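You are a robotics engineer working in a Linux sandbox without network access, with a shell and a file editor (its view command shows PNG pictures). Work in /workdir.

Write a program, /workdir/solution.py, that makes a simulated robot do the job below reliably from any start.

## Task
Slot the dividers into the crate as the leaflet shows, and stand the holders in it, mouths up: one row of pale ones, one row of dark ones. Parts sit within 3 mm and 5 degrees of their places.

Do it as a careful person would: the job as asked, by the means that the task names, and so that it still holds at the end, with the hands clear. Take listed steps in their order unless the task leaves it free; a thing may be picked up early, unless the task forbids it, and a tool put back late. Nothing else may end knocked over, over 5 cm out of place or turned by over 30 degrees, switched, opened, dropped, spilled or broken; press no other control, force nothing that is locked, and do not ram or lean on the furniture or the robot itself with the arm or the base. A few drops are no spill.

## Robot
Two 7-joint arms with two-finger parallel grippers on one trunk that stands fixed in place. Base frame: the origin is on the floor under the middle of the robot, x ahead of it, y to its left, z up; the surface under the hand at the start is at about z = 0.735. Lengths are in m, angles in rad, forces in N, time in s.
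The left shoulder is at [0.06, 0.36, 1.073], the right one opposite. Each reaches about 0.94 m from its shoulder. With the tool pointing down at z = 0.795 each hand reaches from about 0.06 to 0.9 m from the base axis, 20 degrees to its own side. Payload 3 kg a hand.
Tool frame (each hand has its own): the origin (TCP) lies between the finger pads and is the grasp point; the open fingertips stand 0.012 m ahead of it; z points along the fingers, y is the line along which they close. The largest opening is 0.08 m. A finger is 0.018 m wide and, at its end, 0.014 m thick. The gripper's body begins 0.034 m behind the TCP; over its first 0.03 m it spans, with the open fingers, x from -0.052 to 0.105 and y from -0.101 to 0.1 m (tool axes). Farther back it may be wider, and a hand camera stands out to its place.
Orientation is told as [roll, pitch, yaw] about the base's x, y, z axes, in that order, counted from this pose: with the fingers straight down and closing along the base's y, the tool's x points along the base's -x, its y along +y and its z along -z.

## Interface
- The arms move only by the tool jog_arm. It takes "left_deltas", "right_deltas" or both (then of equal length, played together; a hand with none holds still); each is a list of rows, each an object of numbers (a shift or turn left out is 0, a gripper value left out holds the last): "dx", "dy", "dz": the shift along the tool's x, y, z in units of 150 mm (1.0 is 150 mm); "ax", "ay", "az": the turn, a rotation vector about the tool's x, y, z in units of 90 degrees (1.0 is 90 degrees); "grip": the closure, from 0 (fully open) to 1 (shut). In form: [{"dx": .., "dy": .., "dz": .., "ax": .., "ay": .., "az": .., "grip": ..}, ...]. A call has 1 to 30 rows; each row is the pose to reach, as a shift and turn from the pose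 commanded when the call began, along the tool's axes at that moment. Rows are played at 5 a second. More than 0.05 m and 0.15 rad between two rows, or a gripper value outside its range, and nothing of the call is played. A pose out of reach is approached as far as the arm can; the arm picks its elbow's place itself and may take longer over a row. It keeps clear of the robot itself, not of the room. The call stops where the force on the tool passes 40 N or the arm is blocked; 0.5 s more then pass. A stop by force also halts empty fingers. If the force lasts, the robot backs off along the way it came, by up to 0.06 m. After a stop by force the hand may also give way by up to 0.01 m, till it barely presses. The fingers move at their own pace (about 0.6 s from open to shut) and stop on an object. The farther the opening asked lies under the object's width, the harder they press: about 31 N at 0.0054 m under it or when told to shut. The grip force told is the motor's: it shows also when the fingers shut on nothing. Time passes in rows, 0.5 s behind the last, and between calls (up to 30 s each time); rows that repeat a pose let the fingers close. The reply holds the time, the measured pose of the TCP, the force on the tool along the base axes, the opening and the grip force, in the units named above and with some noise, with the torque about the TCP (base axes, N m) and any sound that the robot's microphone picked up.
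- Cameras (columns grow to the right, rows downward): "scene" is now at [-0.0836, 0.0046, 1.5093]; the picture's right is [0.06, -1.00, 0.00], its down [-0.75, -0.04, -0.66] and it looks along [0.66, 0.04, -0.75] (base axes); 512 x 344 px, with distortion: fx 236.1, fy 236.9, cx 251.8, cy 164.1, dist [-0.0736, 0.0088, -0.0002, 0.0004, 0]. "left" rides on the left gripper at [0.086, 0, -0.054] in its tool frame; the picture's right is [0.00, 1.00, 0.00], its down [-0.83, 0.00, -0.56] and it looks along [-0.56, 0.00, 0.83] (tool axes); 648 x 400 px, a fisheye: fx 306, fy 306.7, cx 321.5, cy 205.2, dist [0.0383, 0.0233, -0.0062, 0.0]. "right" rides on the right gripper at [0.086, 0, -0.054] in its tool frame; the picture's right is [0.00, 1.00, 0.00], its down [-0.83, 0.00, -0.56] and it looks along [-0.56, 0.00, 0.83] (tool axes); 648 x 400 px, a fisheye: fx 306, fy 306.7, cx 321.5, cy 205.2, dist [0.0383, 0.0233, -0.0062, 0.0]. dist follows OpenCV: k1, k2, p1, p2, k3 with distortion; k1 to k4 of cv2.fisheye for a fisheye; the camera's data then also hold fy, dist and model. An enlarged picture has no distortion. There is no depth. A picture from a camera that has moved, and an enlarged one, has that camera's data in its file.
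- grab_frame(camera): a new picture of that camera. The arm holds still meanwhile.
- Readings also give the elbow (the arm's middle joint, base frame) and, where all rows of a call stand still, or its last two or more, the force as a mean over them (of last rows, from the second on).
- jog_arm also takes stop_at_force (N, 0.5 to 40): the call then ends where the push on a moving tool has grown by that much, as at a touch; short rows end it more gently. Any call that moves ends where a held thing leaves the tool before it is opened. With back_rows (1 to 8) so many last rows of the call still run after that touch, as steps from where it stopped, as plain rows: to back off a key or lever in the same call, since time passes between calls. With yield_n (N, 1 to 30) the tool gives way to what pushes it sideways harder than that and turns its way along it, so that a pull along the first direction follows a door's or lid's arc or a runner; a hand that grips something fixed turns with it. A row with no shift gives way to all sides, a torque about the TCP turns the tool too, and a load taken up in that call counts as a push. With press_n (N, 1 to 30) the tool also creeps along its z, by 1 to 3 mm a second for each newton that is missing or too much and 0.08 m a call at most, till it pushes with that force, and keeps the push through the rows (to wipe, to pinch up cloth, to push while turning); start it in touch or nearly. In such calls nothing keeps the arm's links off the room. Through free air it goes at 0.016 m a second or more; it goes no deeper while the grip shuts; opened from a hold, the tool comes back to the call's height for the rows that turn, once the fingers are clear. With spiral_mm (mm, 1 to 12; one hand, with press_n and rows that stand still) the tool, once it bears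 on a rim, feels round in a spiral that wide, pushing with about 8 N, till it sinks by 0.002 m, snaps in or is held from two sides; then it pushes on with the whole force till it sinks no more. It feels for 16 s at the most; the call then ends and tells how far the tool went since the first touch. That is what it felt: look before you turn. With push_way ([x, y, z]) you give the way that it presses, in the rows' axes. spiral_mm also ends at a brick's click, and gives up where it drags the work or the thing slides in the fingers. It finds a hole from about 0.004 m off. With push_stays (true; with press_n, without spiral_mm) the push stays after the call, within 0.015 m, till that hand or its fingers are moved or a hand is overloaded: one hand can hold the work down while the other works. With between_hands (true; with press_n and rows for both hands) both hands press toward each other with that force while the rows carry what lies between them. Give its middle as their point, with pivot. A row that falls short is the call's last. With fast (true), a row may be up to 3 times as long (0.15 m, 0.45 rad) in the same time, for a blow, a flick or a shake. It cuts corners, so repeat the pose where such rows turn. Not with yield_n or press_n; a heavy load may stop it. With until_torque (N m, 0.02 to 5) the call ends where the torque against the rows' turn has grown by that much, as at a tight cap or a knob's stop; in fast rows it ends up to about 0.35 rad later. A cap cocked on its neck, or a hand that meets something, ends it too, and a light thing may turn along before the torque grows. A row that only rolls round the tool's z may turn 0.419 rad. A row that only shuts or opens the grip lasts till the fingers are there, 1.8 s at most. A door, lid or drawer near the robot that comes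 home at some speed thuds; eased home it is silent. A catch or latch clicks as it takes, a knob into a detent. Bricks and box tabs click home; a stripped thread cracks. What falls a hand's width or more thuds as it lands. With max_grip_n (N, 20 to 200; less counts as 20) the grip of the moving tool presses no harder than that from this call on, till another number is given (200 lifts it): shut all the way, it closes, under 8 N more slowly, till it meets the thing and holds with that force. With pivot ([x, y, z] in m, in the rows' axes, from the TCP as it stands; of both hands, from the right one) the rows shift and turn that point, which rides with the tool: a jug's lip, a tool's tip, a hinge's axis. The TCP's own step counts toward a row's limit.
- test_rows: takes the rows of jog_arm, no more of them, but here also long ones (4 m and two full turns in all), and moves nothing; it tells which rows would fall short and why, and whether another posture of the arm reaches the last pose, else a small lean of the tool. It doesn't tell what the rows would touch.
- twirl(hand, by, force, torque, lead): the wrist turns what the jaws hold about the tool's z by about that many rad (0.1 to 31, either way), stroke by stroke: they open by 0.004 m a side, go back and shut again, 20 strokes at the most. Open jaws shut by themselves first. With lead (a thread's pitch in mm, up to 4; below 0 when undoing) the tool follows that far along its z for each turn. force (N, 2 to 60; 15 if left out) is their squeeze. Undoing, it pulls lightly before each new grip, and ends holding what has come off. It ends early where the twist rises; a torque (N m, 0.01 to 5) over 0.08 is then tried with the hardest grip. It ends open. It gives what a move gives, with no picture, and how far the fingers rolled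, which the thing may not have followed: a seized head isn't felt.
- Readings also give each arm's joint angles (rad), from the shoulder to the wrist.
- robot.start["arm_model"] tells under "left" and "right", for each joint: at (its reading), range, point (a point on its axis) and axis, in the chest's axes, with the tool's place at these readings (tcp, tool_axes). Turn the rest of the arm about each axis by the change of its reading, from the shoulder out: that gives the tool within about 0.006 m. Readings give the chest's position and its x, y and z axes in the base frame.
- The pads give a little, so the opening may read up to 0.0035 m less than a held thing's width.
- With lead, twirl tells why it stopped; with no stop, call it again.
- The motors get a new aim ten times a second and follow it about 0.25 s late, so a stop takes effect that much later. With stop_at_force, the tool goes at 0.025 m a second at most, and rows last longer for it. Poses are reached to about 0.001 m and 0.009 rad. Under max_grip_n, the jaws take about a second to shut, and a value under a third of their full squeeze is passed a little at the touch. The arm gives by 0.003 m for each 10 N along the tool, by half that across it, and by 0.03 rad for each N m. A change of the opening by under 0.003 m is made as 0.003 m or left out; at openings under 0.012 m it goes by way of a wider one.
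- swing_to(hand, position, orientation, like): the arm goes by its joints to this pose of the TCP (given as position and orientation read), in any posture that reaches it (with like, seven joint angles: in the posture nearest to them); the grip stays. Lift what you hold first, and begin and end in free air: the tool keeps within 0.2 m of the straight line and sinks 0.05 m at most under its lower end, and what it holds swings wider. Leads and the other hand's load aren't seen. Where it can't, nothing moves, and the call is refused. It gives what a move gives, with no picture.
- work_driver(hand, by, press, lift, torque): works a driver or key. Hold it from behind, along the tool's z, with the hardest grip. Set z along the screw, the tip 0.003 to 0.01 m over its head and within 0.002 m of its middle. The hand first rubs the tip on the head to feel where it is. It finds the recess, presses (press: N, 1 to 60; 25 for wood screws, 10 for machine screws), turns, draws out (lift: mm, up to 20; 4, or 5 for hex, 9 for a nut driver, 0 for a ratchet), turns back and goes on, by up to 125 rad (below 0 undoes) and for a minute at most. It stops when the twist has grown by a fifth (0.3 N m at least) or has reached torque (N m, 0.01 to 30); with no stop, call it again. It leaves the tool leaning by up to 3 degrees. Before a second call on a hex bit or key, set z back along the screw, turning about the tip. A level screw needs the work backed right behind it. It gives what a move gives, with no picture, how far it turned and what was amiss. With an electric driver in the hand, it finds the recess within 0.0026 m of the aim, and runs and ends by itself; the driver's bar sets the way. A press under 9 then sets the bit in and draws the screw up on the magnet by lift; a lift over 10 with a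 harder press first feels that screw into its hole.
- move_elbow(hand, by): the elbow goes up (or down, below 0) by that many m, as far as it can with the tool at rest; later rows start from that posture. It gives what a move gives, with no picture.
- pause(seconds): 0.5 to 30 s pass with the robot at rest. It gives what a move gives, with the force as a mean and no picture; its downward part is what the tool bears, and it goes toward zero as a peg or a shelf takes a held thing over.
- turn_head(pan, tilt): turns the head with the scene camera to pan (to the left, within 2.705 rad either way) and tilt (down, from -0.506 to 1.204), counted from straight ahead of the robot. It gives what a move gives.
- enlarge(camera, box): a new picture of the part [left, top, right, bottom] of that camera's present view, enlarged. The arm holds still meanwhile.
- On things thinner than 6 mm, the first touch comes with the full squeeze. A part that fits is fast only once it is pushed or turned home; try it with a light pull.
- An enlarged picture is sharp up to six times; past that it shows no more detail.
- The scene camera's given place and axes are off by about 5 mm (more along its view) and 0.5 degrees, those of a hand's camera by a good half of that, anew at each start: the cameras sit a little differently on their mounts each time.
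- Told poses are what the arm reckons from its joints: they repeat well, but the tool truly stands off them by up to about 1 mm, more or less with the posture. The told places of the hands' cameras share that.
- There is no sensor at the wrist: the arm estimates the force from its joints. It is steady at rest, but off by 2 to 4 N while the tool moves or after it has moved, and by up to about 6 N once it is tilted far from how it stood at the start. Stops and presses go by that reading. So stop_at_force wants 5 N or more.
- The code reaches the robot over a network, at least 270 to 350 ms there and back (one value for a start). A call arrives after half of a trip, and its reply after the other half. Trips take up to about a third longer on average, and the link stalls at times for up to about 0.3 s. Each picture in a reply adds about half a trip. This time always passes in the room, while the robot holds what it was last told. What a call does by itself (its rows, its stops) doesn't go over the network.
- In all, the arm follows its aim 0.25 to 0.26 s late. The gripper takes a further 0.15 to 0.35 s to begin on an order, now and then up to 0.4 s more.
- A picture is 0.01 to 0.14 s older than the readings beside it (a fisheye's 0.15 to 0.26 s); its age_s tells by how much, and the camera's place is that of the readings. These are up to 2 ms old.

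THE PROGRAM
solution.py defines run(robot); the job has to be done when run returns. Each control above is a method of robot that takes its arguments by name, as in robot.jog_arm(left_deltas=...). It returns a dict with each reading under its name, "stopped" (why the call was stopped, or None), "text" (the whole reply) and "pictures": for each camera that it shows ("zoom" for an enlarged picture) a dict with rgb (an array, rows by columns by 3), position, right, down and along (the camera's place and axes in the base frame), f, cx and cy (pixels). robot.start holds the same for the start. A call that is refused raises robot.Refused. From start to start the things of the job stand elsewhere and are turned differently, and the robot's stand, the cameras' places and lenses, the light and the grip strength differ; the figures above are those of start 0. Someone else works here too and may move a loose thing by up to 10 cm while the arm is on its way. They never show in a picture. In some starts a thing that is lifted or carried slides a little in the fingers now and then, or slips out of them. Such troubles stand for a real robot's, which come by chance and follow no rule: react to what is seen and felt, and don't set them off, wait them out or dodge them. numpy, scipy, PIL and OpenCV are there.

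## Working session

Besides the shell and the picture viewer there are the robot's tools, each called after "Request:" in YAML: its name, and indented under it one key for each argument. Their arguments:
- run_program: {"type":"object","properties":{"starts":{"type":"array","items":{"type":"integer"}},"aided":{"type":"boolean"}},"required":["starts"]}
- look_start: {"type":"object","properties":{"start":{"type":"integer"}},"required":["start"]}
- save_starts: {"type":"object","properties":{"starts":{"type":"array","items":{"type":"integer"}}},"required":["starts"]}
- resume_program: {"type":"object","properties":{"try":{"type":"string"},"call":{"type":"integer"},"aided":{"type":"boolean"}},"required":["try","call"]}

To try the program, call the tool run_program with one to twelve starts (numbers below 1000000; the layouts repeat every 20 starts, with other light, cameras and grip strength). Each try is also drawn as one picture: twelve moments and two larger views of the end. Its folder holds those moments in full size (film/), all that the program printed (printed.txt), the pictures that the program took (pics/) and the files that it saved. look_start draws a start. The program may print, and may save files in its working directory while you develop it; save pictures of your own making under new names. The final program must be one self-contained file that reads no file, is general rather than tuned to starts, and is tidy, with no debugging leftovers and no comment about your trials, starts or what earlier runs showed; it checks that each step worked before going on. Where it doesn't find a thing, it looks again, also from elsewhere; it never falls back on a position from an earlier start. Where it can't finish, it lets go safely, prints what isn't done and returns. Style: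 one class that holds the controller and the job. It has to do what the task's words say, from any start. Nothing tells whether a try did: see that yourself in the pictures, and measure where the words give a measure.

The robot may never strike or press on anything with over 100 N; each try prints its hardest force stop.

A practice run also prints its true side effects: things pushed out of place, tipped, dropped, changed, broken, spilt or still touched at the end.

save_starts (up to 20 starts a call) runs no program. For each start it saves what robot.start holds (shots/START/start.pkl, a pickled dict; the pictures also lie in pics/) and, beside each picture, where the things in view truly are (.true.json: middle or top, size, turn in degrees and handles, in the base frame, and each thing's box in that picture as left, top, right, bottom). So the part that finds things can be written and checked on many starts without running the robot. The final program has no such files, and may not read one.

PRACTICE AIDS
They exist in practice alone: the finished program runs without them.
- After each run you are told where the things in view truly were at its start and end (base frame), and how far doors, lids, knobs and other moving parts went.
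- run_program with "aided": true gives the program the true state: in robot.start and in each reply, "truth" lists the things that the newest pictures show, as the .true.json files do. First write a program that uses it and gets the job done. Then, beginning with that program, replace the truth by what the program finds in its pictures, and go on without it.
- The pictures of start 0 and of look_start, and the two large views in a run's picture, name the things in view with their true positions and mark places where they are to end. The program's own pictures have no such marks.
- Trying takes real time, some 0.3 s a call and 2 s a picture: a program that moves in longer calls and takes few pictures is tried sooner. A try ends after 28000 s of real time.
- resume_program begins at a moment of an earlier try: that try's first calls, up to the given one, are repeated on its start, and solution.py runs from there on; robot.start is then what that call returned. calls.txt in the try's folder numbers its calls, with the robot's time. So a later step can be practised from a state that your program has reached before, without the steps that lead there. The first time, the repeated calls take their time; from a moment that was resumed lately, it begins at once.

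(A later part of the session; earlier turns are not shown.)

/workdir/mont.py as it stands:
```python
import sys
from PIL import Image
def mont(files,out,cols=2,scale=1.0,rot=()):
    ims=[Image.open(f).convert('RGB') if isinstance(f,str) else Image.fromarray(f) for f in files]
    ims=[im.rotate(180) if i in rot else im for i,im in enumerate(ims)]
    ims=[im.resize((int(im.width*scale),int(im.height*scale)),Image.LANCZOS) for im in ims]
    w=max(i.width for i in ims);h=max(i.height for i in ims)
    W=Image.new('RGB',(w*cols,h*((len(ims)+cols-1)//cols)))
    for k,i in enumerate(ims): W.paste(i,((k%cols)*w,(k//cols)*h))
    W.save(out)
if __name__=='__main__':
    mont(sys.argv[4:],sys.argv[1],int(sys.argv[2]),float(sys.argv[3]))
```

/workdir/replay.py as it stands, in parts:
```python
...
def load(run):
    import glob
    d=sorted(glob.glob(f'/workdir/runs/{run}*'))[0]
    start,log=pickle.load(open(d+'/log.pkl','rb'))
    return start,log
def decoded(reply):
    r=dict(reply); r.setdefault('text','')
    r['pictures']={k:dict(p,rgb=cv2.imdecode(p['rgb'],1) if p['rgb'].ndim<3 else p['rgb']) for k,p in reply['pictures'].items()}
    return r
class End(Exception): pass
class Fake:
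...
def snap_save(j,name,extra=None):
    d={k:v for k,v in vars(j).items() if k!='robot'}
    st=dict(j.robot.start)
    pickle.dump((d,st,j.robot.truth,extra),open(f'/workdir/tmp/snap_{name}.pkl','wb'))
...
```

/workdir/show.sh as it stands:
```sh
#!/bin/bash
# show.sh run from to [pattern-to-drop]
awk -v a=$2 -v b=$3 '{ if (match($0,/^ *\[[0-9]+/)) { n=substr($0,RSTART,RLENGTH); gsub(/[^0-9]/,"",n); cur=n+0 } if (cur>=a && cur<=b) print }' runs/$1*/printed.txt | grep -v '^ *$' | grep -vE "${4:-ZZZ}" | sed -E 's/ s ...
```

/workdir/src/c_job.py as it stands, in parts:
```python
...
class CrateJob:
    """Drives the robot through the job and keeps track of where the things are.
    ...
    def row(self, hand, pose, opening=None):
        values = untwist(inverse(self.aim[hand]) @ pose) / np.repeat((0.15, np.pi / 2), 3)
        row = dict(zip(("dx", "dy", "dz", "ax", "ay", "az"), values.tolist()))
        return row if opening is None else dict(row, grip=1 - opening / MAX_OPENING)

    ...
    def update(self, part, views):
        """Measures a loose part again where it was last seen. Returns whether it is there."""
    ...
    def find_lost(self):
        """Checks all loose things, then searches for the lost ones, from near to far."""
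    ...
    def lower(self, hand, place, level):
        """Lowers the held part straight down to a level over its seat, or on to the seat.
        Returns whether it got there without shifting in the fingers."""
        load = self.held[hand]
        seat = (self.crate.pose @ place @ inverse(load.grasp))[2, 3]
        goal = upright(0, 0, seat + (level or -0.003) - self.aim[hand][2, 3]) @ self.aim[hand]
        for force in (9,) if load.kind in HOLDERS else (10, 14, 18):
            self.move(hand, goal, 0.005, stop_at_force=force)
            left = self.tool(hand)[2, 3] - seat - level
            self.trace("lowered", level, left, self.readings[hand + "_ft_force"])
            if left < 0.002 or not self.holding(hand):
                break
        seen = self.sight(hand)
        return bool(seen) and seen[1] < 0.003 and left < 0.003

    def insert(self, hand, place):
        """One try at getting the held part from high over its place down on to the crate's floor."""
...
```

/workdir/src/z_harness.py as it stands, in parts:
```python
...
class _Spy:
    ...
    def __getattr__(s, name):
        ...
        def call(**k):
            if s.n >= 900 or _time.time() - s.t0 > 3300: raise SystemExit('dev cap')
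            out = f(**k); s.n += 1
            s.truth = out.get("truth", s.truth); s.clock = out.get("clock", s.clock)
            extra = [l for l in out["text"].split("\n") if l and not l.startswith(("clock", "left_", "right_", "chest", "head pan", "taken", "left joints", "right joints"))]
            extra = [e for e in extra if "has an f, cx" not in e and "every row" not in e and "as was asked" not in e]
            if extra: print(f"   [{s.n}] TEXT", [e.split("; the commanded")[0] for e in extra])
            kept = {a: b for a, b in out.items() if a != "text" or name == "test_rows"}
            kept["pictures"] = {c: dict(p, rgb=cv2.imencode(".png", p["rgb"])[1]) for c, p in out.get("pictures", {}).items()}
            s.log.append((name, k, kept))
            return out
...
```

```bash
cd /workdir && sed -i 's/"as was asked" not in e\]/"as was asked" not in e and "stops so far" not in e]/' src/z_harness.py && W=230 ./show.sh 016_start16 341 349 "stops so far: 1,the hardest at 40 N'\]$"; echo ======; W=230 ./show.sh 016_start25 106 113 "stops so far: 1,the hardest at 40 N'\]$"; echo; W=200 ./show.sh 016_start25 137 400 "stops so far: ., the hardest at 40 N'\]$|fits|crate|update" | head -60
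```

```text
[341] plan short(0.516,-0.159,0.742 y-160.6 l98.9 err 0.2,-0.6,-0.3 -0.6d t100) right 6.2776 None goal
[344] update short(0.516,-0.159,0.742 y-160.6 l98.9 err 0.2,-0.6,-0.3 -0.6d t100) 0.84 m[-0.3,1.1,0.4,-0.5,1.2,-1.4]
[346] drag m[-1.7,0.2,-5.4,1.3,1.0,-3.6]
   [347] TEXT ['stops so far: 1,the hardest at 40 N','stop22 on the tool passed its limit at 40 N (the readings are from after the stop)']
[347] dragged m[-3.5,-11.4,0.2,1.3,1.0,-3.6]
   [348] TEXT ['stops so far: 1,the hardest at 40 N']
   [349] TEXT ['stops so far: 1,the hardest at 40 N']
======
[106] plan long(0.400,-0.101,0.737 y-91.5 l90.1 err -0.3,-0.5,-1.1 0.5d t90) right 4.9372 None goal
[109] update long(0.400,-0.101,0.737 y-91.5 l90.1 err -0.3,-0.5,-1.1 0.5d t90) 0.84 m[-1.0,0.8,-0.8,-4.3,-0.1,0.7]
[111] drag m[-0.1,-0.8,-1.1,3.0,-3.0,-0.4]
   [112] TEXT ['stops so far: 1,the hardest at 40 N','stop8 on the tool passed its limit at 40 N (the readings are from after the stop)']
[112] dragged m[0.2,66.3,-1.1,-2.0,-2.0,-0.4]
   [113] TEXT ['stops so far: 1,the hardest at 40 N']

[137] plan long(0.402,-0.083,0.737 y-91.6 l89.7 err 0.5,-0.0,-0.5 0.4d t90) left 4.9216 None goal
[143] drag m[-0.3,-0.2,-0.8,-6.0,2.0,-0.0]
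[144] dragged m[-0.2,2.1,-0.7,-7.0,2.0,-1.0]
[171] fallen long(0.404,-0.018,0.737 y-91.4 l89.6 err 0.6,-0.7,-0.5 0.6d t90) fit[s0.77 n1351]
[173] plan long(0.404,-0.018,0.737 y-91.4 l89.6 err 0.6,-0.7,-0.5 0.6d t90) left 7.1634 grip[[140.0,-10.0,29.0] z[0.0,1.0,0.0] w58 sk0.0 taker0.0] goal
[178] descended 0.0017
[179] gripped long(0.403,-0.017,0.738 y-91.6 l89.8 err 0.0,-0.2,-0.0 0.4d t90) 0.05 0.0580
[186] load long( err 0.0,0.5,0.2 -0.2d t45) 0.82 m[-1.8,-0.1,-1.6,-4.8,-1.4,3.0]
[191] gripped long(0.553,0.005,1.019 y179.9 l45.5 err 0.6,0.9,0.5 -0.1d t45) 0.00 0.0060
[198] load long( err 1.4,0.2,0.4 -0.3d t0) 0.85 m[-0.3,-0.0,-0.5,4.0,-0.8,0.7]
[198] off m[0.7,0.7,1.2]
[202] load long( err 0.8,-0.3,-0.2 -0.3d t0) 0.84 m[-0.3,-0.0,-0.5,4.1,-0.2,1.4]
[202] off m[1.1,0.9,1.5]
[206] load long( err 1.3,-0.5,-0.1 -0.3d t0) 0.86 m[-0.3,-0.0,-0.6,4.6,-0.0,0.9]
[206] off m[0.6,0.0,0.3]
[207] lowered 0.05 -0.00 [-0.5,-0.2,-0.5]
[210] load long( err 0.8,-0.5,0.0 -0.3d t0) 0.77 m[-0.3,0.0,-0.8,2.6,-0.7,0.5]
[211] lowered 0 0.00 [-1.1,0.7,0.3]
[214] load long( err 1.0,-0.2,-0.3 -0.2d t1) 0.79 m[-0.4,0.0,-0.2,3.9,-3.9,-0.3]
[217] check long(0.526,-0.098,0.772 y88.7 l0.0 err 1.0,-0.3,0.0 -0.3d t0) fit[s0.91 n175] m[0.2,-0.1,0.0,0.0,0.0,0.7]
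[217] DRILL 0 long ok
[218] plan short(0.541,-0.460,0.772 y0.0 l0.0 err 0.5,-0.3,0.0 0.0d t0) right 2.3943 grip[[-20.0,0.0,49.0] z[0.0,0.0,-1.0] w6 sk0] 
[223] descended 0.0012
[224] gripped short(0.540,-0.460,0.772 y-0.0 l0.0 err -0.0,-0.3,0.0 -0.0d t0) 0.00 0.0060
[227] DROP m[514.7,-365.2,929.5]
[228] lost short(0.535,-0.365,0.910 y-0.3 l0.4 err -5.2,-15.3,137.6 -0.3d t0) 0.0000
   TRUTH [('short',[0.54,-0.404,0.772],0.0,4),('short',[0.528,-0.425,0.766],0.0,40)]
[250] fallen short(0.718,-0.193,0.768 y101.0 l135.8 err 177.8,157.1,-4.5 -79.0d t0) fit[s0.56 n690]
[252] plan short(0.540,-0.350,0.772 y0.1 l0.0 err 0.4,-0.1,0.0 0.1d t0) right 3.1031 grip[[-20.0,0.0,49.0] z[0.0,0.0,-1.0] w6 sk0] 
[257] descended 0.0013
[258] gripped short(0.541,-0.349,0.772 y0.0 l0.0 err 0.9,0.1,0.0 0.0d t1) 0.00 0.0060
[264] load short( err 0.2,0.1,0.4 0.1d t0) 0.72 m[0.2,-0.0,-0.4,3.1,1.3,0.1]
[264] off m[0.5,0.9,0.4]
[268] load short( err -0.0,-0.3,0.3 0.1d t1) 0.74 m[0.1,-0.0,-0.5,4.5,3.0,0.0]
[268] off m[0.7,0.9,1.2]
[272] load short( err 0.5,-0.6,0.2 -0.4d t0) 0.76 m[0.1,-0.0,-0.4,3.9,4.3,0.1]
[272] off m[0.2,0.6,0.3]
[273] lowered 0.05 0.00 [-1.2,0.2,-2.3]
[276] load short( err 0.4,-0.0,0.2 -0.4d t0) 0.73 m[-0.2,-0.0,-0.3,4.2,3.9,0.5]
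[277] lowered 0 0.00 [1.0,-0.6,-0.8]
[280] load short( err 0.6,-0.3,0.2 -0.3d t0) 0.78 m[-0.2,0.0,-0.4,0.3,4.7,-0.7]
[283] check short(0.524,-0.174,0.772 y-1.2 l0.0 err 0.6,-0.4,0.0 -0.2d t0) fit[s0.92 n82] m[-0.0,-0.1,0.0,0.0,0.0,-0.5]
   [284] TEXT ['right hand would fall short: row 4,5,6,7 (row 4: joint 3,7 at its end (1 is at the shoulder); short by 0.01 m and 1.047 rad; another posture of the arm reaches the last pose)']
   [285] TEXT ['right hand would fall short: row 4,5,6,7 (row 4: joint 3,7 at its end (1 is at the shoulder); short by 0.01 m and 1.047 rad; another posture of the arm reaches the last pose)']
   [286] TEXT ['right hand would fall short: row 4,5,6,7 (row 4: joint 3,7 at its end (1 is at the shoulder); short by 0.011 m and 1.065 rad; another posture of the arm reaches the last pose)']
[287] plan dark(0.375,-0.356,0.794 y9.3 l0.0 err 0.8,0.0,0.0 0.3d t0) right 1.1622 grip[[0.0,-31.0,100.0] z[0.0,0.05,-1.0] w5 sk0.0] goal
[291] descended 0.0009
[292] gripped dark(0.374,-0.356,0.794 y9.4 l0.0 err 0.2,0.3,0.0 0.4d t0) 0.00 0.0050
[298] load dark( err 1.2,-0.1,1.0 -0.0d t1) 0.69 m[-0.7,0.1,-0.2,-3.2,-2.1,0.9]
[301] set down m[-0.2,0.4,0.9,-1.5,0.2,1.0]
[306] plan short(0.536,-0.402,0.772 y0.1 l0.0 err -3.6,1.8,0.0 0.1d t4) right 2.4037 grip[[-20.0,0.0,49.0] z[0.0,0.0,-1.0] w6 sk0] 
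[311] descended 0.0029
   [312] TEXT ['stops so far: 2,the hardest at 40 N','stop1 on the tool passed its limit at 40 N (the readings are from after the stop)']
[312] gripped short(0.536,-0.402,0.772 y-0.0 l0.0 err -4.7,2.0,-4.0 -0.0d t3) 0.00 0.0060
[317] load short( err 1.6,75.4,136.7 0.2d t0) 0.22 m[0.0,0.0,0.0,0.0,0.0,0.0]
[317] off m[0.7,0.6,0.8]
[321] load short( err 1.8,75.6,71.6 0.2d t0) 0.23 m[0.0,0.0,0.0,0.0,0.0,0.0]
[321] off m[0.4,0.9,0.4]
[325] load short( err 1.7,75.6,71.6 -0.3d t0) 0.23 m[0.0,0.0,0.0,0.0,0.0,0.0]
[325] off m[0.4,0.3,0.4]
```

```bash
cd /workdir && cat replay.py t24.py t22.py t20.py; ls runs/016_start25 runs/016_start25/film
```

```text
"""Offline replay: runs the current code against a logged run as long as the call names agree."""
import pickle, sys, cv2, numpy as np, importlib
np.set_printoptions(precision=4,suppress=True,linewidth=200)
import solution as S
from mont import mont
def load(run):
    import glob
    d=sorted(glob.glob(f'/workdir/runs/{run}*'))[0]
    start,log=pickle.load(open(d+'/log.pkl','rb'))
    return start,log
def decoded(reply):
    r=dict(reply); r.setdefault('text','')
    r['pictures']={k:dict(p,rgb=cv2.imdecode(p['rgb'],1) if p['rgb'].ndim<3 else p['rgb']) for k,p in reply['pictures'].items()}
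    return r
class End(Exception): pass
class Fake:
    class Refused(Exception): pass
    def __init__(s,run,upto=10**9):
        s.start,s.log=load(run); s.k=0; s.upto=upto
    def __getattr__(s,name):
        def call(**kw):
            if s.k>=min(len(s.log),s.upto) or s.log[s.k][0]!=name: raise End((s.k,name))
            s.k+=1
            return decoded(s.log[s.k-1][2])
        return call
def job(run,upto=10**9):
    return S.CrateJob(S._Spy(Fake(run,upto)))
def draw(view,items,scale=2,others=np.zeros((0,8,3))):
    im=cv2.resize(view.lens['rgb'],None,fx=scale,fy=scale,interpolation=cv2.INTER_CUBIC)
    for model,pose in items:
        P=S.carry(pose,model.points); s=S.in_sight(view,P,np.vstack([S.carry(pose,model.solids),others]))
        for u,v in (S.project(view,P[s])+0.5)*scale-0.5: cv2.circle(im,(int(round(u*16)),int(round(v*16))),14,(0,255,255),-1,cv2.LINE_AA,4)
    return im
def views_of(case):
    out=[]
    for v in case['views']:
        w=S.make_view(v['camera'],dict(v['pic'],rgb=cv2.imdecode(v['pic']['rgb'],1)),v['error'])
        w.hands,w.tool,w.opening,w.told=v['hands'],v['tool'],v['opening'],v['told']; out.append(w)
    return out
def cases(run): return pickle.load(open(f'/workdir/runs/{run}/cases.pkl','rb'))
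def snap_save(j,name,extra=None):
    d={k:v for k,v in vars(j).items() if k!='robot'}
    st=dict(j.robot.start)
    pickle.dump((d,st,j.robot.truth,extra),open(f'/workdir/tmp/snap_{name}.pkl','wb'))
class Dummy:
    class Refused(Exception): pass
    n=0; clock=0
def snap_load(name):
    d,st,truth,extra=pickle.load(open(f'/workdir/tmp/snap_{name}.pkl','rb'))
    j=S.CrateJob.__new__(S.CrateJob); vars(j).update(d); j.lane=S.NO_SOLIDS; j.robot=Dummy(); j.robot.start=st; j.robot.truth=truth
    for t in [j.crate,*j.fixtures,*j.parts]: t.model=S.MODELS[t.kind]
    return j,extra
from replay import *
import time
for name in sys.argv[1:]:
    j,_=snap_load(name)
    ALONE=True
    for p in [p for p in j.parts if p.astray and p.state=='loose']:
        print('==',name,p.kind,S.carry(p.pose,S.middle(p.model)).round(3),'x',p.pose[:3,0].round(2),'z',p.pose[:3,2].round(2),[q.kind for q in j.parts if q.state=='loose' and not q.astray and q.kind in('long','short')])
        keep=j.parts
        j.parts=[q for q in j.parts if q is p or q.kind!=p.kind or q.state!='loose']
        t=time.time()
        for k,pl in enumerate(j.plans(p.kind)):
            if pl:
                q=min(pl,key=lambda q:q.cost)
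                print('  stage',k,len(pl),q.hand,q.part.kind,round(q.cost,1),S._fmt(j,q.grip),'tool',q.tools[0][:3,3].round(3),q.tools[0][:3,2].round(2),'to',q.tools[1][:3,3].round(3),round(time.time()-t),'s',flush=True)
        j.parts=keep
from replay import *
import time,resource
for name in sys.argv[1:]:
    j,(views,centre)=snap_load(name)
    p=[p for p in j.parts if p.state=='lost'][0]
    t=time.time()
    o=S.search_space
    def ss(*a,**k):
        r=o(*a,**k); print('search',round(time.time()-t)); return r
    S.search_space=ss
    print(name,p.kind,j.find_fallen(p,views,centre),round(time.time()-t),resource.getrusage(0).ru_maxrss//1024)
    S.search_space=o
from replay import *
import io,contextlib,resource,time
run=sys.argv[1]
def ff(self,part,views,centre):
    snap_save(self,run+'_lost',(views,centre)); raise End('snap')
S.CrateJob.find_fallen=ff
for name in ('place_head','standing','calibrate','measure_load','update_crate'):
    def wrap(f,name=name):
        def g(*a,**k):
            r0=resource.getrusage(0).ru_maxrss; t=time.time(); r=f(*a,**k); r1=resource.getrusage(0).ru_maxrss
            if r1>r0+5000: print(name,r0//1024,r1//1024,round(time.time()-t,1),file=sys.stderr)
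            return r
        return g
    setattr(S.CrateJob,name,wrap(getattr(S.CrateJob,name)))
j=job(run)
print('base',resource.getrusage(0).ru_maxrss//1024)
try:
    with contextlib.redirect_stdout(io.StringIO()): j.run()
except End as e: print(run,'end',e)
runs/016_start25:
calls.txt
cases.pkl
film
film.png
log.pkl
pics
printed.txt
snap_104.pkl
snap_113.pkl
snap_134.pkl
snap_145.pkl
snap_171.pkl
snap_229.pkl
snap_250.pkl
snap_283.pkl
snap_304.pkl
snap_336.pkl
snap_357.pkl
snap_48.pkl
snap_69.pkl
snap_87.pkl
solution.py

runs/016_start25/film:
00_0s.png
01_22s.png
02_56s.png
03_106s.png
04_139s.png
05_201s.png
06_277s.png
07_354s.png
08_470s.png
09_601s.png
10_768s.png
11_927s.png
```

```bash
cd /workdir && cat > t26.py <<'E'
from replay import *
st,log=load('016_start6')
print(np.array(st['arm_model']['right']['range']).T, np.array(st['arm_model']['left']['range']).T)
for k,(n,a,r) in enumerate(log[:140]):
    if 78<=k and 'right_joint angles' in r and n!='test_rows' and ('right_deltas' in a or a.get('hand')=='right'): print(k+1,n,np.array(r['right_joint angles']).round(2),np.array(r['right_position']).round(2),np.array(r['right_orientation']).round(2),np.array(r['right_elbow']).round(2),r['right_grip_force'])
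for run in ('014_start22','014_start27','014_start30','014_start35'):
  try: st,log=load(run)
  except Exception as e: print(run,e); continue
  for h in S.HANDS:
    q=np.array([r[h+'_joint angles'] for n,a,r in log if h+'_joint angles' in r])
    print(run,h,q.min(0).round(2),q.max(0).round(2))
  print('grip force while holding',sorted({(round(r[h+'_opening'],3),round(r[h+'_grip_force'])) for n,a,r in log for h in S.HANDS if h+'_opening' in r and r[h+'_opening']<0.012}))
E
python3 t26.py
```

```text
[[-2.8623 -1.7279 -2.8623  0.1047 -2.8623 -0.576  -3.6477]
 [ 2.8623  1.7279  2.8623  3.0369  2.8623  3.1241  2.0769]] [[-2.8623 -1.7279 -2.8623  0.1047 -2.8623 -0.576  -3.6477]
 [ 2.8623  1.7279  2.8623  3.0369  2.8623  3.1241  2.0769]]
81 jog_arm [ 0.42  0.28  0.3   2.29 -0.55  0.42 -0.56] [0.48 0.02 0.89] [-0.25  0.01  1.75] [ 0.2  -0.27  1.35] 0.0
84 jog_arm [ 0.4   0.29  0.33  2.27 -0.49  0.44 -0.61] [0.48 0.02 0.89] [-0.22  0.    1.75] [ 0.2  -0.27  1.35] 0.0
85 jog_arm [ 0.5   0.56  0.17  2.15 -0.69  0.3  -0.46] [0.5  0.02 0.79] [-0.22  0.    1.75] [ 0.26 -0.23  1.3 ] 0.1
86 jog_arm [ 0.48  0.56  0.2   2.15 -0.66  0.32 -0.5 ] [0.5  0.02 0.79] [-0.2   0.    1.75] [ 0.26 -0.24  1.3 ] 37.1
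87 jog_arm [ 0.42  0.42  0.28  2.19 -0.56  0.42 -0.58] [0.5  0.02 0.85] [-0.21  0.01  1.75] [ 0.23 -0.26  1.33] 37.4
88 jog_arm [-0.82  1.46  1.35  1.97 -2.68 -0.41 -0.49] [ 0.5  -0.02  1.03] [-1.52 -0.    3.08] [ 0.34 -0.54  1.09] 37.0
89 jog_arm [-0.78  1.48  1.32  1.91 -2.64 -0.52 -0.56] [ 0.5  -0.02  1.03] [-1.57  0.    3.14] [ 0.34 -0.53  1.08] 37.3
100 jog_arm [-0.78  1.48  1.32  1.91 -2.64 -0.52 -0.56] [ 0.5  -0.02  1.03] [-1.57 -0.    3.14] [ 0.34 -0.53  1.08] 0.1
101 jog_arm [-0.94  1.52  1.39  1.96 -2.86 -0.57 -0.35] [ 0.5  -0.08  1.03] [-1.57 -0.    3.13] [ 0.31 -0.57  1.07] 0.1
102 jog_arm [-1.6   0.39  1.71  2.19 -2.85 -0.57  0.74] [ 0.49 -0.24  1.06] [-0.68 -0.19  2.3 ] [ 0.14 -0.47  1.37] 0.0
135 jog_arm [-2.19  0.24  2.24  2.24 -2.88 -0.57  1.05] [ 0.48 -0.28  1.07] [-0.58 -0.16  1.97] [ 0.1  -0.42  1.39] 0.0
137 jog_arm [-2.41  0.22  2.44  2.25 -2.88 -0.57  1.12] [ 0.48 -0.29  1.07] [-0.56 -0.15  1.88] [ 0.09 -0.41  1.4 ] 0.0
014_start22 left [-1.16 -0.58 -0.24  1.82 -0.78  0.22 -2.18] [0.3  0.76 1.17 2.94 0.57 1.22 0.9 ]
014_start22 right [-0.38 -0.5  -0.67  1.78 -0.49  0.35 -2.74] [0.57 0.77 0.58 2.83 0.29 1.2  1.32]
grip force while holding [(0.0, 25), (0.005, 32), (0.005, 33), (0.006, 32)]
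014_start27 left [-1.34 -0.73 -0.21  1.56 -0.73  0.24 -2.48] [0.2  0.77 1.06 2.86 0.52 1.33 0.96]
014_start27 right [-0.16 -0.53 -0.76  1.48 -0.23  0.32 -2.97] [1.08 0.84 0.21 2.61 0.47 1.22 0.98]
grip force while holding [(0.005, 24), (0.005, 25), (0.005, 26), (0.006, 24), (0.006, 25)]
014_start30 left [-2.84 -0.65 -0.29  1.98 -0.8   0.24 -2.18] [0.3  0.99 2.63 3.01 0.74 1.29 1.03]
014_start30 right [-0.43 -0.49 -0.62  2.07 -0.46  0.3  -2.05] [0.36 0.61 0.84 2.96 0.38 1.24 1.24]
grip force while holding [(0.005, 34), (0.005, 35), (0.005, 36), (0.006, 34), (0.006, 35)]
014_start35 left [-2.85 -0.82 -0.18  1.86 -0.63  0.2  -2.37] [0.21 0.75 2.58 2.96 0.87 1.36 1.  ]
014_start35 right [-0.39 -0.52 -0.67  1.61 -0.41  0.3  -2.14] [0.84 0.8  0.76 2.89 0.36 1.22 1.51]
grip force while holding [(0.005, 22), (0.005, 23), (0.005, 24), (0.006, 22), (0.006, 23), (0.006, 24)]
```

```bash
cd /workdir && cat > t27.py <<'E'
"""from a run's snapshot, replay find_lost up to the first find_fallen and save views"""
from replay import *
import io,contextlib,glob,os
def ff(self,part,views,centre):
    snap_save(self,NAME,(views,centre)); raise End('snap')
S.CrateJob.find_fallen=ff
for run in sys.argv[1:]:
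    fake=Fake(run+'/')
    for f in sorted(glob.glob(f'runs/{run}/snap_*.pkl'),key=lambda f:int(f.split('_')[-1][:-4])):
        n=int(f.split('_')[-1][:-4])
        d,st,truth,_=pickle.load(open(f,'rb'))
        if not any(p.state=='lost' for p in d['parts']): continue
        j=S.CrateJob.__new__(S.CrateJob); vars(j).update(d); fake.k=n; j.robot=S._Spy(fake); j.robot.truth=truth; j.robot.n=n
        NAME=f'{run}_{n}'
        try:
            with contextlib.redirect_stdout(io.StringIO()): r=j.find_lost()
            print(NAME,'standing',r)
        except End as e: print(NAME,e,[p.kind for p in j.parts if p.state=='lost'],flush=True)
E
sed -i "s#d=sorted(glob.glob(f'/workdir/runs/{run}\*'))\[0\]#d=f'/workdir/runs/{run}' if run.endswith('/') else sorted(glob.glob(f'/workdir/runs/{run}*'))[0]#" replay.py
(timeout 550 python3 t27.py 016_start25 016_start38 016_start11 > tmp/a.txt 2>&1 &) ; timeout 550 python3 t27.py 016_start6 016_start16 016_start3 > tmp/b.txt 2>&1; sleep 15; cat tmp/a.txt tmp/b.txt; du -sh tmp; df -h . | tail -1
```

```text
016_start25_48 snap ['long']
016_start25_113 snap ['long']
016_start25_145 snap ['long']
016_start25_229 snap ['short']
016_start25_336 snap ['short']
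016_start38_52 snap ['long']
016_start11_48 snap ['long']
016_start11_94 snap ['long']
016_start11_179 snap ['short']
016_start6_52 snap ['long']
016_start6_149 snap ['short']
016_start6_187 snap ['short']
016_start6_277 snap ['short']
016_start16_48 snap ['long']
016_start16_114 snap ['long']
016_start16_144 snap ['long']
016_start16_236 snap ['short']
016_start16_348 snap ['short']
016_start16_381 snap ['short']
016_start3_48 snap ['long']
016_start3_122 snap ['long']
016_start3_202 snap ['short']
1.1G	tmp
/dev/vda        252G  7.9G   74G  10% /
```

```bash
cd /workdir && W=200 ./show.sh 016_start11 46 125 "fits|stops so far" | head -50; ls runs/016_start11/pics | awk -F_ '$1>=70 && $1<=100' | grep png | tr '\n' ' '
```

```text
[46] DROP m[462.7,-35.0,929.5]
[47] lost long(0.463,-0.035,0.910 y89.2 l0.2 err -22.4,1.0,131.5 -0.8d t90) 0.0000
   TRUTH [('long ',[0.485,-0.036,0.778],-90.0,90)]
[58] crate crate(0.513,-0.024,0.770 y-91.4 l0.0 err 0.4,-0.3,0.0 -0.4d t0) 0.76 m[-0.1,0.0,-0.2,1.1,-0.1,0.7]
[58] update dark(0.575,0.235,0.794 y18.1 l0.0 err -0.1,0.6,0.0 0.1d t0) 0.82 m[-0.5,-0.2,0.3,-0.2,-0.9,-1.6]
[58] update pale(0.361,0.195,0.794 y73.4 l0.0 err 0.6,0.2,0.0 0.4d t0) 0.86 m[0.0,-0.4,-0.0,-1.0,-0.3,3.0]
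[58] update pale(0.525,0.381,0.794 y49.2 l0.0 err 0.3,0.7,0.0 0.2d t0) 0.83 m[-0.7,0.1,0.6,0.3,-0.4,-0.5]
[58] update dark(0.716,0.336,0.794 y25.3 l0.0 err 0.4,0.4,0.0 0.3d t0) 0.79 m[-0.9,-0.1,0.3,0.1,-0.6,-2.5]
[58] update pale(0.405,-0.455,0.794 y47.8 l0.0 err 0.6,-0.1,0.0 -0.2d t0) 0.89 m[-0.0,0.1,0.4,-0.2,-0.0,0.2]
[58] update dark(0.379,0.314,0.794 y45.1 l0.0 err -0.5,0.7,0.0 0.1d t0) 0.81 m[0.2,-0.1,0.3,1.1,-0.9,1.4]
[58] update dark(0.678,-0.118,0.794 y28.2 l0.0 err 0.7,-0.2,0.0 0.2d t0) 0.76 m[0.2,0.2,-0.0,0.4,-0.5,6.9]
[58] update pale(0.716,0.111,0.794 y82.3 l0.0 err 1.3,0.6,0.0 0.3d t0) 0.76 m[0.0,0.1,0.1,-0.4,-0.1,0.4]
[58] update short(0.591,-0.300,0.772 y-0.0 l0.0 err 0.8,0.2,0.0 -0.0d t0) 0.78 m[-0.0,-0.1,-0.2,-0.1,0.2,0.1]
[58] update short(0.591,-0.355,0.772 y0.0 l0.0 err 0.7,0.2,0.0 0.0d t0) 0.81 m[0.1,-0.2,-0.2,-0.4,0.2,0.2]
[58] update short(0.591,-0.410,0.772 y0.0 l0.0 err 0.7,0.1,0.0 0.0d t0) 0.76 m[0.3,-0.1,-0.2,-0.0,0.1,0.4]
[69] fallen long(0.486,-0.035,0.779 y90.1 l90.8 err 1.0,1.1,0.8 0.1d t90) fit[s0.77 n1417]
[71] plan long(0.486,-0.035,0.779 y90.1 l90.8 err 1.0,1.1,0.8 0.1d t90) right 9.4068 grip[[144.0,-14.0,29.0] z[-0.3,0.96,0.0] w58 sk0.0 taker0.0] goal
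[74] update long(0.486,-0.035,0.779 y90.1 l90.8 err 1.0,1.1,0.8 0.1d t90) 0.88 m[-0.4,0.3,-0.1,-1.1,0.2,0.6]
[76] descended 0.0007
[77] gripped long(0.486,-0.035,0.779 y90.1 l90.7 err 0.9,-0.2,1.1 0.1d t90) 0.05 0.0580
[84] load long( err -116.0,-89.5,111.3 70.7d t50) 0.18 m[0.0,0.0,0.0,0.0,0.0,0.0]
[86] update long(0.409,-0.001,1.018 y-0.3 l46.1 err -116.0,-89.5,111.3 70.7d t50) 0.17 m[0.1,-1.8,-0.3,-4.3,-16.2,-6.5]
[89] gripped long(0.409,-0.001,1.018 y-0.3 l46.1 err -116.0,-89.5,111.3 70.7d t50) 0.00 0.0060
   [93] TEXT ['stopped in row 11 (right hand): the held thing left the tool']
[93] lost long(0.252,-0.281,0.941 y-0.5 l46.0 err -229.0,-238.1,149.9 -67.5d t85) 0.0036
   TRUTH [('long ',[0.481,-0.043,0.791],-113.0,85)]
[105] crate crate(0.503,-0.102,0.770 y-95.4 l0.0 err -14.6,-150.2,0.0 0.6d t0) 0.78 m[-72.9,3.6,-0.1,1.0,0.4,-78.6]
[105] update dark(0.575,0.234,0.794 y18.1 l0.0 err 0.5,-19.8,0.0 18.1d t0) 0.25 m[3.2,0.3,0.2,-0.0,-0.3,-4.1]
[105] update pale(0.361,0.195,0.794 y73.6 l0.0 err 0.9,0.1,0.0 0.6d t0) 0.87 m[-0.0,-0.0,0.0,-0.9,-0.3,1.2]
[105] update pale(0.525,0.380,0.794 y49.2 l0.0 err -0.2,0.3,0.0 0.2d t0) 0.82 m[0.0,0.0,0.6,0.5,-0.5,0.4]
[105] update dark(0.716,0.336,0.794 y25.2 l0.0 err -0.3,0.0,0.0 0.2d t0) 0.72 m[-0.0,0.0,0.2,0.2,-0.5,1.5]
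[105] update pale(0.405,-0.455,0.794 y47.8 l0.0 err 0.5,-0.0,0.0 -0.2d t0) 0.89 m[-0.1,0.2,0.5,-0.2,0.1,0.7]
[105] update dark(0.380,0.314,0.794 y45.1 l0.0 err -0.3,0.7,0.0 0.1d t0) 0.80 m[-0.0,0.0,0.3,1.1,-0.8,-1.3]
[105] update dark(0.678,-0.118,0.794 y28.6 l0.0 err 0.8,0.1,0.0 0.6d t0) 0.75 m[0.1,0.0,0.0,0.4,-0.6,-7.9]
[105] update pale(0.716,0.111,0.794 y82.3 l0.0 err 1.2,0.7,0.0 0.3d t0) 0.73 m[-0.0,0.1,0.2,-0.4,-0.2,-1.3]
[105] update short(0.591,-0.300,0.772 y0.0 l0.0 err 0.8,0.1,0.0 0.0d t0) 0.77 m[-0.1,0.0,-0.1,-0.1,0.2,0.1]
[105] update short(0.591,-0.355,0.772 y0.0 l0.0 err 0.9,-0.0,0.0 0.0d t0) 0.81 m[-0.2,0.1,-0.2,-0.2,0.2,-0.0]
[105] update short(0.591,-0.410,0.772 y0.0 l0.0 err 1.0,-0.1,0.0 0.0d t0) 0.77 m[-0.2,0.1,-0.1,0.1,0.1,-0.2]
[105] standing dark(0.575,0.254,0.794 y0.3 l0.0 err 0.6,0.2,0.0 0.3d t0)
   [109] TEXT ["right hand out of reach,approached as far as the arm can: row 9 (row 9: the arm would meet the robot's body; short by 0.005 m and 0.157 rad)"]
   [111] TEXT ["right hand out of reach,approached as far as the arm can: row 2 (row 2: the arm would meet the robot's body; short by 0.002 m and 0.122 rad)"]
   [115] TEXT ['right hand out of reach,approached as far as the arm can: row 1']
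070_zoom.png 071_left.png 072_right.png 078_right.png 080_right.png 083_right.png 087_zoom.png 092_right.png 093_zoom.png 
```

```bash
cd /workdir && cat > t28.py <<'E'
from replay import *
run,a,b=sys.argv[1],int(sys.argv[2]),int(sys.argv[3])
st,log=load(run+'/')
ims=[]
for k,(n,kw,r) in enumerate(log):
    if a<=k+1<=b:
        h=[h for h in S.HANDS if h+'_deltas' in kw]
        if n=='jog_arm':
            h=h[0]; print(k+1,h,len(kw[h+'_deltas']),np.array(r[h+'_position']).round(3),np.array(r[h+'_orientation']).round(2),'open',r[h+'_opening'],r[h+'_grip_force'],'F',r[h+'_ft_force'],'M',r[h+'_moment'],(r['stopped'] or '')[:50])
        for c,p in decoded(r)['pictures'].items():
            if n!='jog_arm':
                im=p['rgb'].copy(); im=cv2.resize(im,(int(im.shape[1]*330/im.shape[0]),330)); cv2.putText(im,f'{k+1} {kw.get("camera")}',(5,20),0,0.7,(255,0,0),2); ims.append(im)
rows=[];row=[]
for im in ims:
    if sum(i.shape[1] for i in row)+im.shape[1]>1500: rows.append(row);row=[]
    row.append(im)
rows.append(row)
out=np.vstack([np.pad(np.hstack(r),((0,0),(0,1500-sum(i.shape[1] for i in r)),(0,0))) for r in rows if r]) if ims else None
if ims: cv2.imwrite('tmp/m.png',out[:,:,::-1])
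E
python3 t28.py 016_start11 72 94
```

```text
72 right 15 [ 0.487 -0.181  0.922] [ 0.01 -0.09  1.56] open 0.0671 0.0 F [0.8, -1.7, 0.8] M [0.25, -0.03, -0.07] 
75 right 4 [ 0.487 -0.181  0.922] [ 0.01 -0.09  1.56] open 0.0671 0.0 F [0.6, -1.7, 0.7] M [0.25, -0.02, -0.07] 
76 right 23 [ 0.487 -0.172  0.822] [ 0.01 -0.09  1.56] open 0.0671 0.1 F [0.3, -0.8, 1.0] M [0.18, -0.11, 0.07] 
77 right 3 [ 0.486 -0.172  0.822] [ 0.01 -0.09  1.56] open 0.0568 35.4 F [0.3, -0.8, 1.0] M [0.19, -0.11, 0.07] 
78 right 9 [ 0.486 -0.173  0.882] [ 0.01 -0.09  1.56] open 0.0568 35.8 F [1.1, -1.0, -0.8] M [0.15, 0.08, -0.05] 
79 right 29 [ 0.551 -0.012  1.028] [-0.79 -0.21 -2.93] open 0.057 35.6 F [1.7, -1.1, 0.2] M [0.27, 0.11, 0.06] 
80 left 23 [0.407 0.128 1.143] [-0.8  -0.01 -0.01] open 0.0218 0.0 F [3.8, -0.4, 1.6] M [0.31, 0.24, -0.24] 
81 left 6 [0.407 0.07  1.088] [-0.8  -0.01 -0.  ] open 0.0218 0.0 F [3.1, -0.8, 2.0] M [0.27, 0.09, -0.14] 
87 left 5 [0.409 0.038 1.056] [-0.8 -0.  -0. ] open 0.0218 0.1 F [3.5, -2.9, 1.1] M [0.23, 0.19, -0.21] 
88 left 11 [0.409 0.013 1.032] [-0.8 -0.  -0. ] open 0.0218 0.1 F [2.5, -1.7, 1.6] M [0.36, 0.11, -0.13] 
89 left 3 [0.409 0.013 1.032] [-0.8 -0.  -0. ] open 0.0 28.1 F [2.6, -1.5, 1.7] M [0.36, 0.11, -0.13] 
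90 left 3 [0.409 0.013 1.032] [-0.8 -0.  -0. ] open 0.022 0.0 F [2.5, -1.3, 1.5] M [0.33, 0.11, -0.13] 
91 left 7 [0.409 0.071 1.088] [-0.8 -0.  -0. ] open 0.022 0.1 F [2.8, -4.2, -1.2] M [0.33, -0.16, -0.35] 
92 left 23 [0.514 0.406 1.09 ] [ 0.   -0.35 -1.57] open 0.022 0.1 F [2.6, -2.3, -0.8] M [0.18, -0.01, -0.04] 
93 right 19 [ 0.395 -0.292  0.951] [-0.79 -0.21 -2.94] open 0.0036 0.1 F [2.1, -1.3, 1.2] M [0.34, 0.08, 0.1] stopped in row 11 (right hand): the held thing lef
94 right 3 [ 0.396 -0.292  0.951] [-0.79 -0.21 -2.94] open 0.0673 0.0 F [2.4, -1.6, 1.3] M [0.37, 0.09, 0.1] 
```

View /workdir/tmp/m.png

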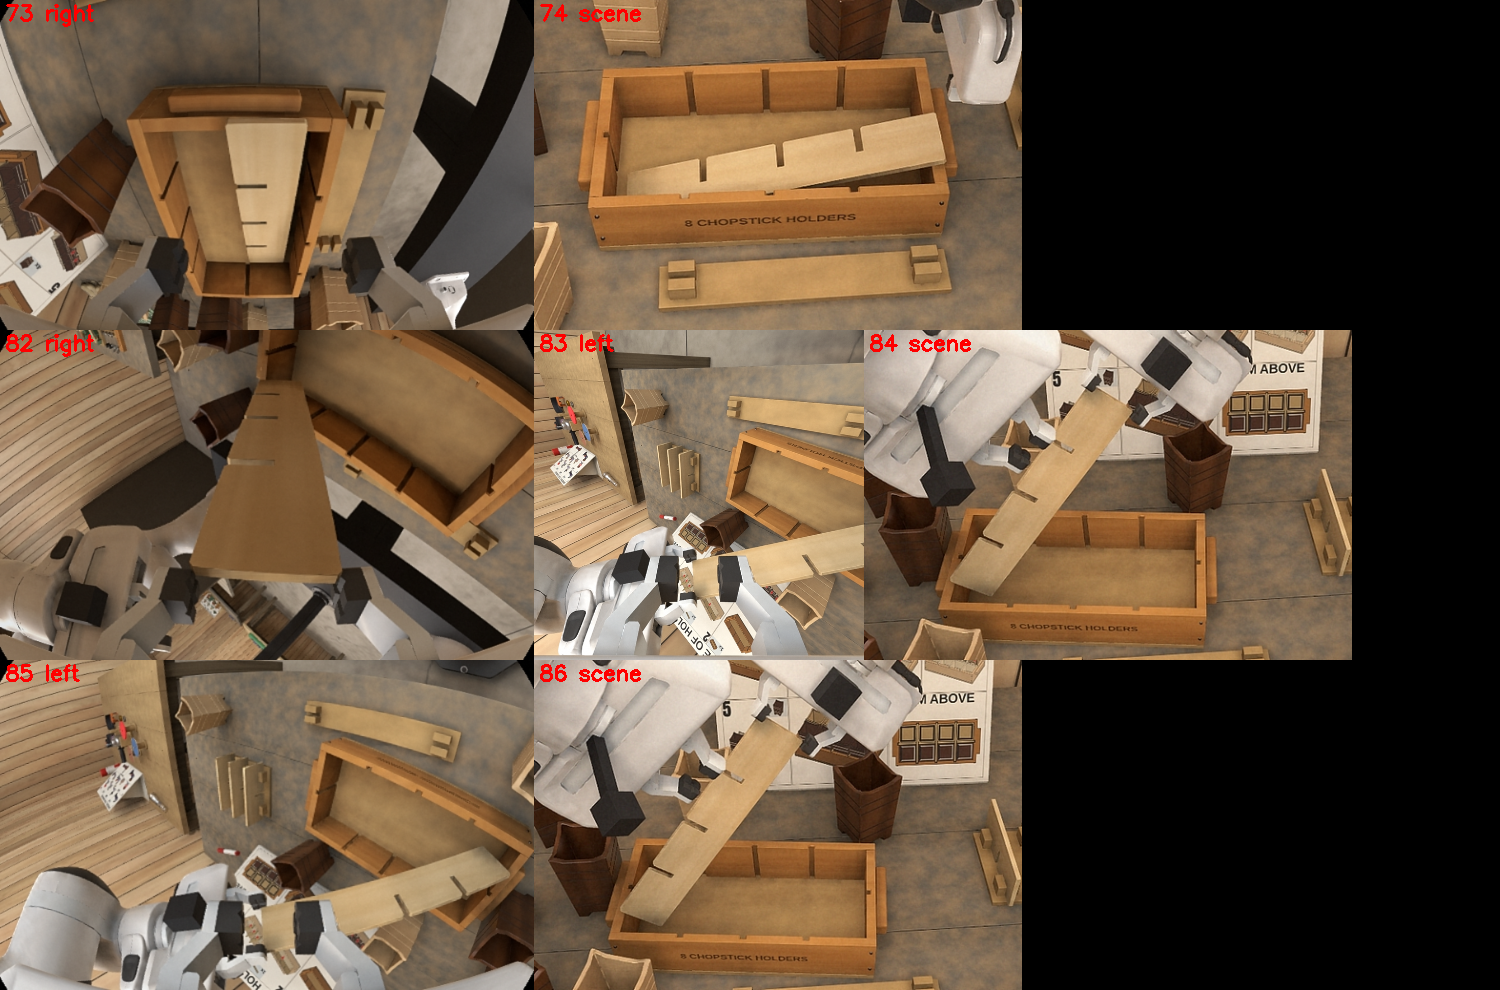

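```bash
cd /workdir && python3 t28.py 016_start16 342 349 && cp tmp/m.png tmp/m1.png && python3 t28.py 016_start25 107 114 && python3 -c "
import cv2,numpy as np
cv2.imwrite('tmp/m.png',np.vstack([cv2.imread('tmp/m1.png'),cv2.imread('tmp/m.png')]))"; python3 - <<'E'
import sys; sys.path.insert(0,'/workdir')
from replay import *
for run,k in (('016_start16/',347),('016_start25/',112),('016_start25/',144)):
    st,log=load(run); n,kw,r=log[k-1]
    print({a:b for a,b in kw.items() if 'deltas' not in a},[v[-1] for a,v in kw.items() if 'deltas' in a],r['stopped'],r['clock']-log[k-2][2]['clock'])
E
```

```text
342 right 21 [ 0.558 -0.184  0.886] [ 0.    0.35 -1.23] open 0.0 29.9 F [1.0, -0.2, 0.8] M [0.17, 0.0, 0.16] 
345 right 4 [ 0.558 -0.184  0.852] [ 0.    0.35 -1.23] open 0.0 30.6 F [2.1, 1.4, 0.9] M [-0.15, 0.22, 0.1] 
346 right 25 [ 0.548 -0.156  0.762] [ 0.    0.35 -1.23] open 0.0 30.3 F [1.3, 0.9, 1.3] M [0.01, 0.12, 0.07] stopped in row 23 (right hand): the force on the t
347 right 23 [ 0.647 -0.12   0.756] [ 0.    0.35 -1.23] open 0.0062 5.1 F [1.2, 1.2, 1.1] M [0.02, 0.06, -0.02] stopped in row 22 (right hand): the force on the t
348 right 8 [ 0.659 -0.152  0.85 ] [-0.    0.35 -1.23] open 0.0 0.0 F [0.2, 1.3, 0.7] M [-0.09, 0.09, -0.09] 
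349 left 17 [0.44  0.5   1.118] [ 0.  -0.  -0.3] open 0.0218 0.1 F [1.3, 0.2, 0.2] M [0.03, 0.16, -0.01] 
107 right 23 [ 0.4   -0.101  0.883] [-0.   -0.    3.12] open 0.0 31.4 F [0.8, -0.4, -0.4] M [-0.04, -0.06, 0.32] 
110 right 4 [ 0.4   -0.101  0.853] [-0.   -0.    3.12] open 0.0 30.6 F [-0.6, 0.8, -1.7] M [-0.08, -0.34, 0.34] 
111 right 25 [ 0.4   -0.101  0.753] [-0.   -0.    3.12] open 0.0 30.8 F [-1.7, -1.1, 2.1] M [0.05, -0.12, 0.08] stopped in row 24 (right hand): the force on the t
112 right 19 [ 0.401 -0.076  0.753] [ 0.   -0.    3.12] open 0.0 0.1 F [-0.1, -0.9, -2.0] M [0.06, -0.1, 0.14] stopped in row 8 (right hand): the force on the to
113 right 8 [ 0.4   -0.076  0.852] [ 0.   -0.    3.12] open 0.0 0.0 F [-2.5, -0.2, -0.3] M [-0.01, -0.18, 0.06] 
114 left 17 [0.44  0.501 1.12 ] [-0.  -0.  -0.3] open 0.0223 0.0 F [0.9, -0.9, 0.4] M [-0.06, -0.11, -0.03] 
{'press_n': 7, 'push_way': [-0.3428978074554512, 2.0996435116748185e-17, 0.9393727128473783]} [{'dx': -0.0027951817338645046, 'dy': 0.7799943201253287, 'dz': -0.0010234897668093268, 'ax': -1.9397768869845904e-18, 'ay': -2.21111335975076e-17, 'az': 3.561110610561279e-19}] stopped in row 22 (right hand): the force on the tool passed its limit at 40 N (the readings are from after the stop); the commanded pose is now the measured one 5.099999999999909
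{'press_n': 7, 'push_way': [-0.0, -0.0, 1.0]} [{'dx': 0.0002257422259170176, 'dy': -0.6133305338237844, 'dz': 0.0018393198897093122, 'ax': -1.0601909567277118e-19, 'ay': -7.222473907420003e-19, 'az': 1.2723512828534937e-18}] stopped in row 8 (right hand): the force on the tool passed its limit at 40 N (the readings are from after the stop); the commanded pose is now the measured one 2.400000000000034
{'press_n': 7, 'push_way': [-0.0, -0.0, 1.0]} [{'dx': 1.972843453453462e-05, 'dy': -0.44665862649184884, 'dz': -0.002679944461202825, 'ax': -1.4799179239007648e-19, 'ay': 1.4136065248982954e-19, 'az': 8.247708785493048e-19}] None 3.7999999999999545
```

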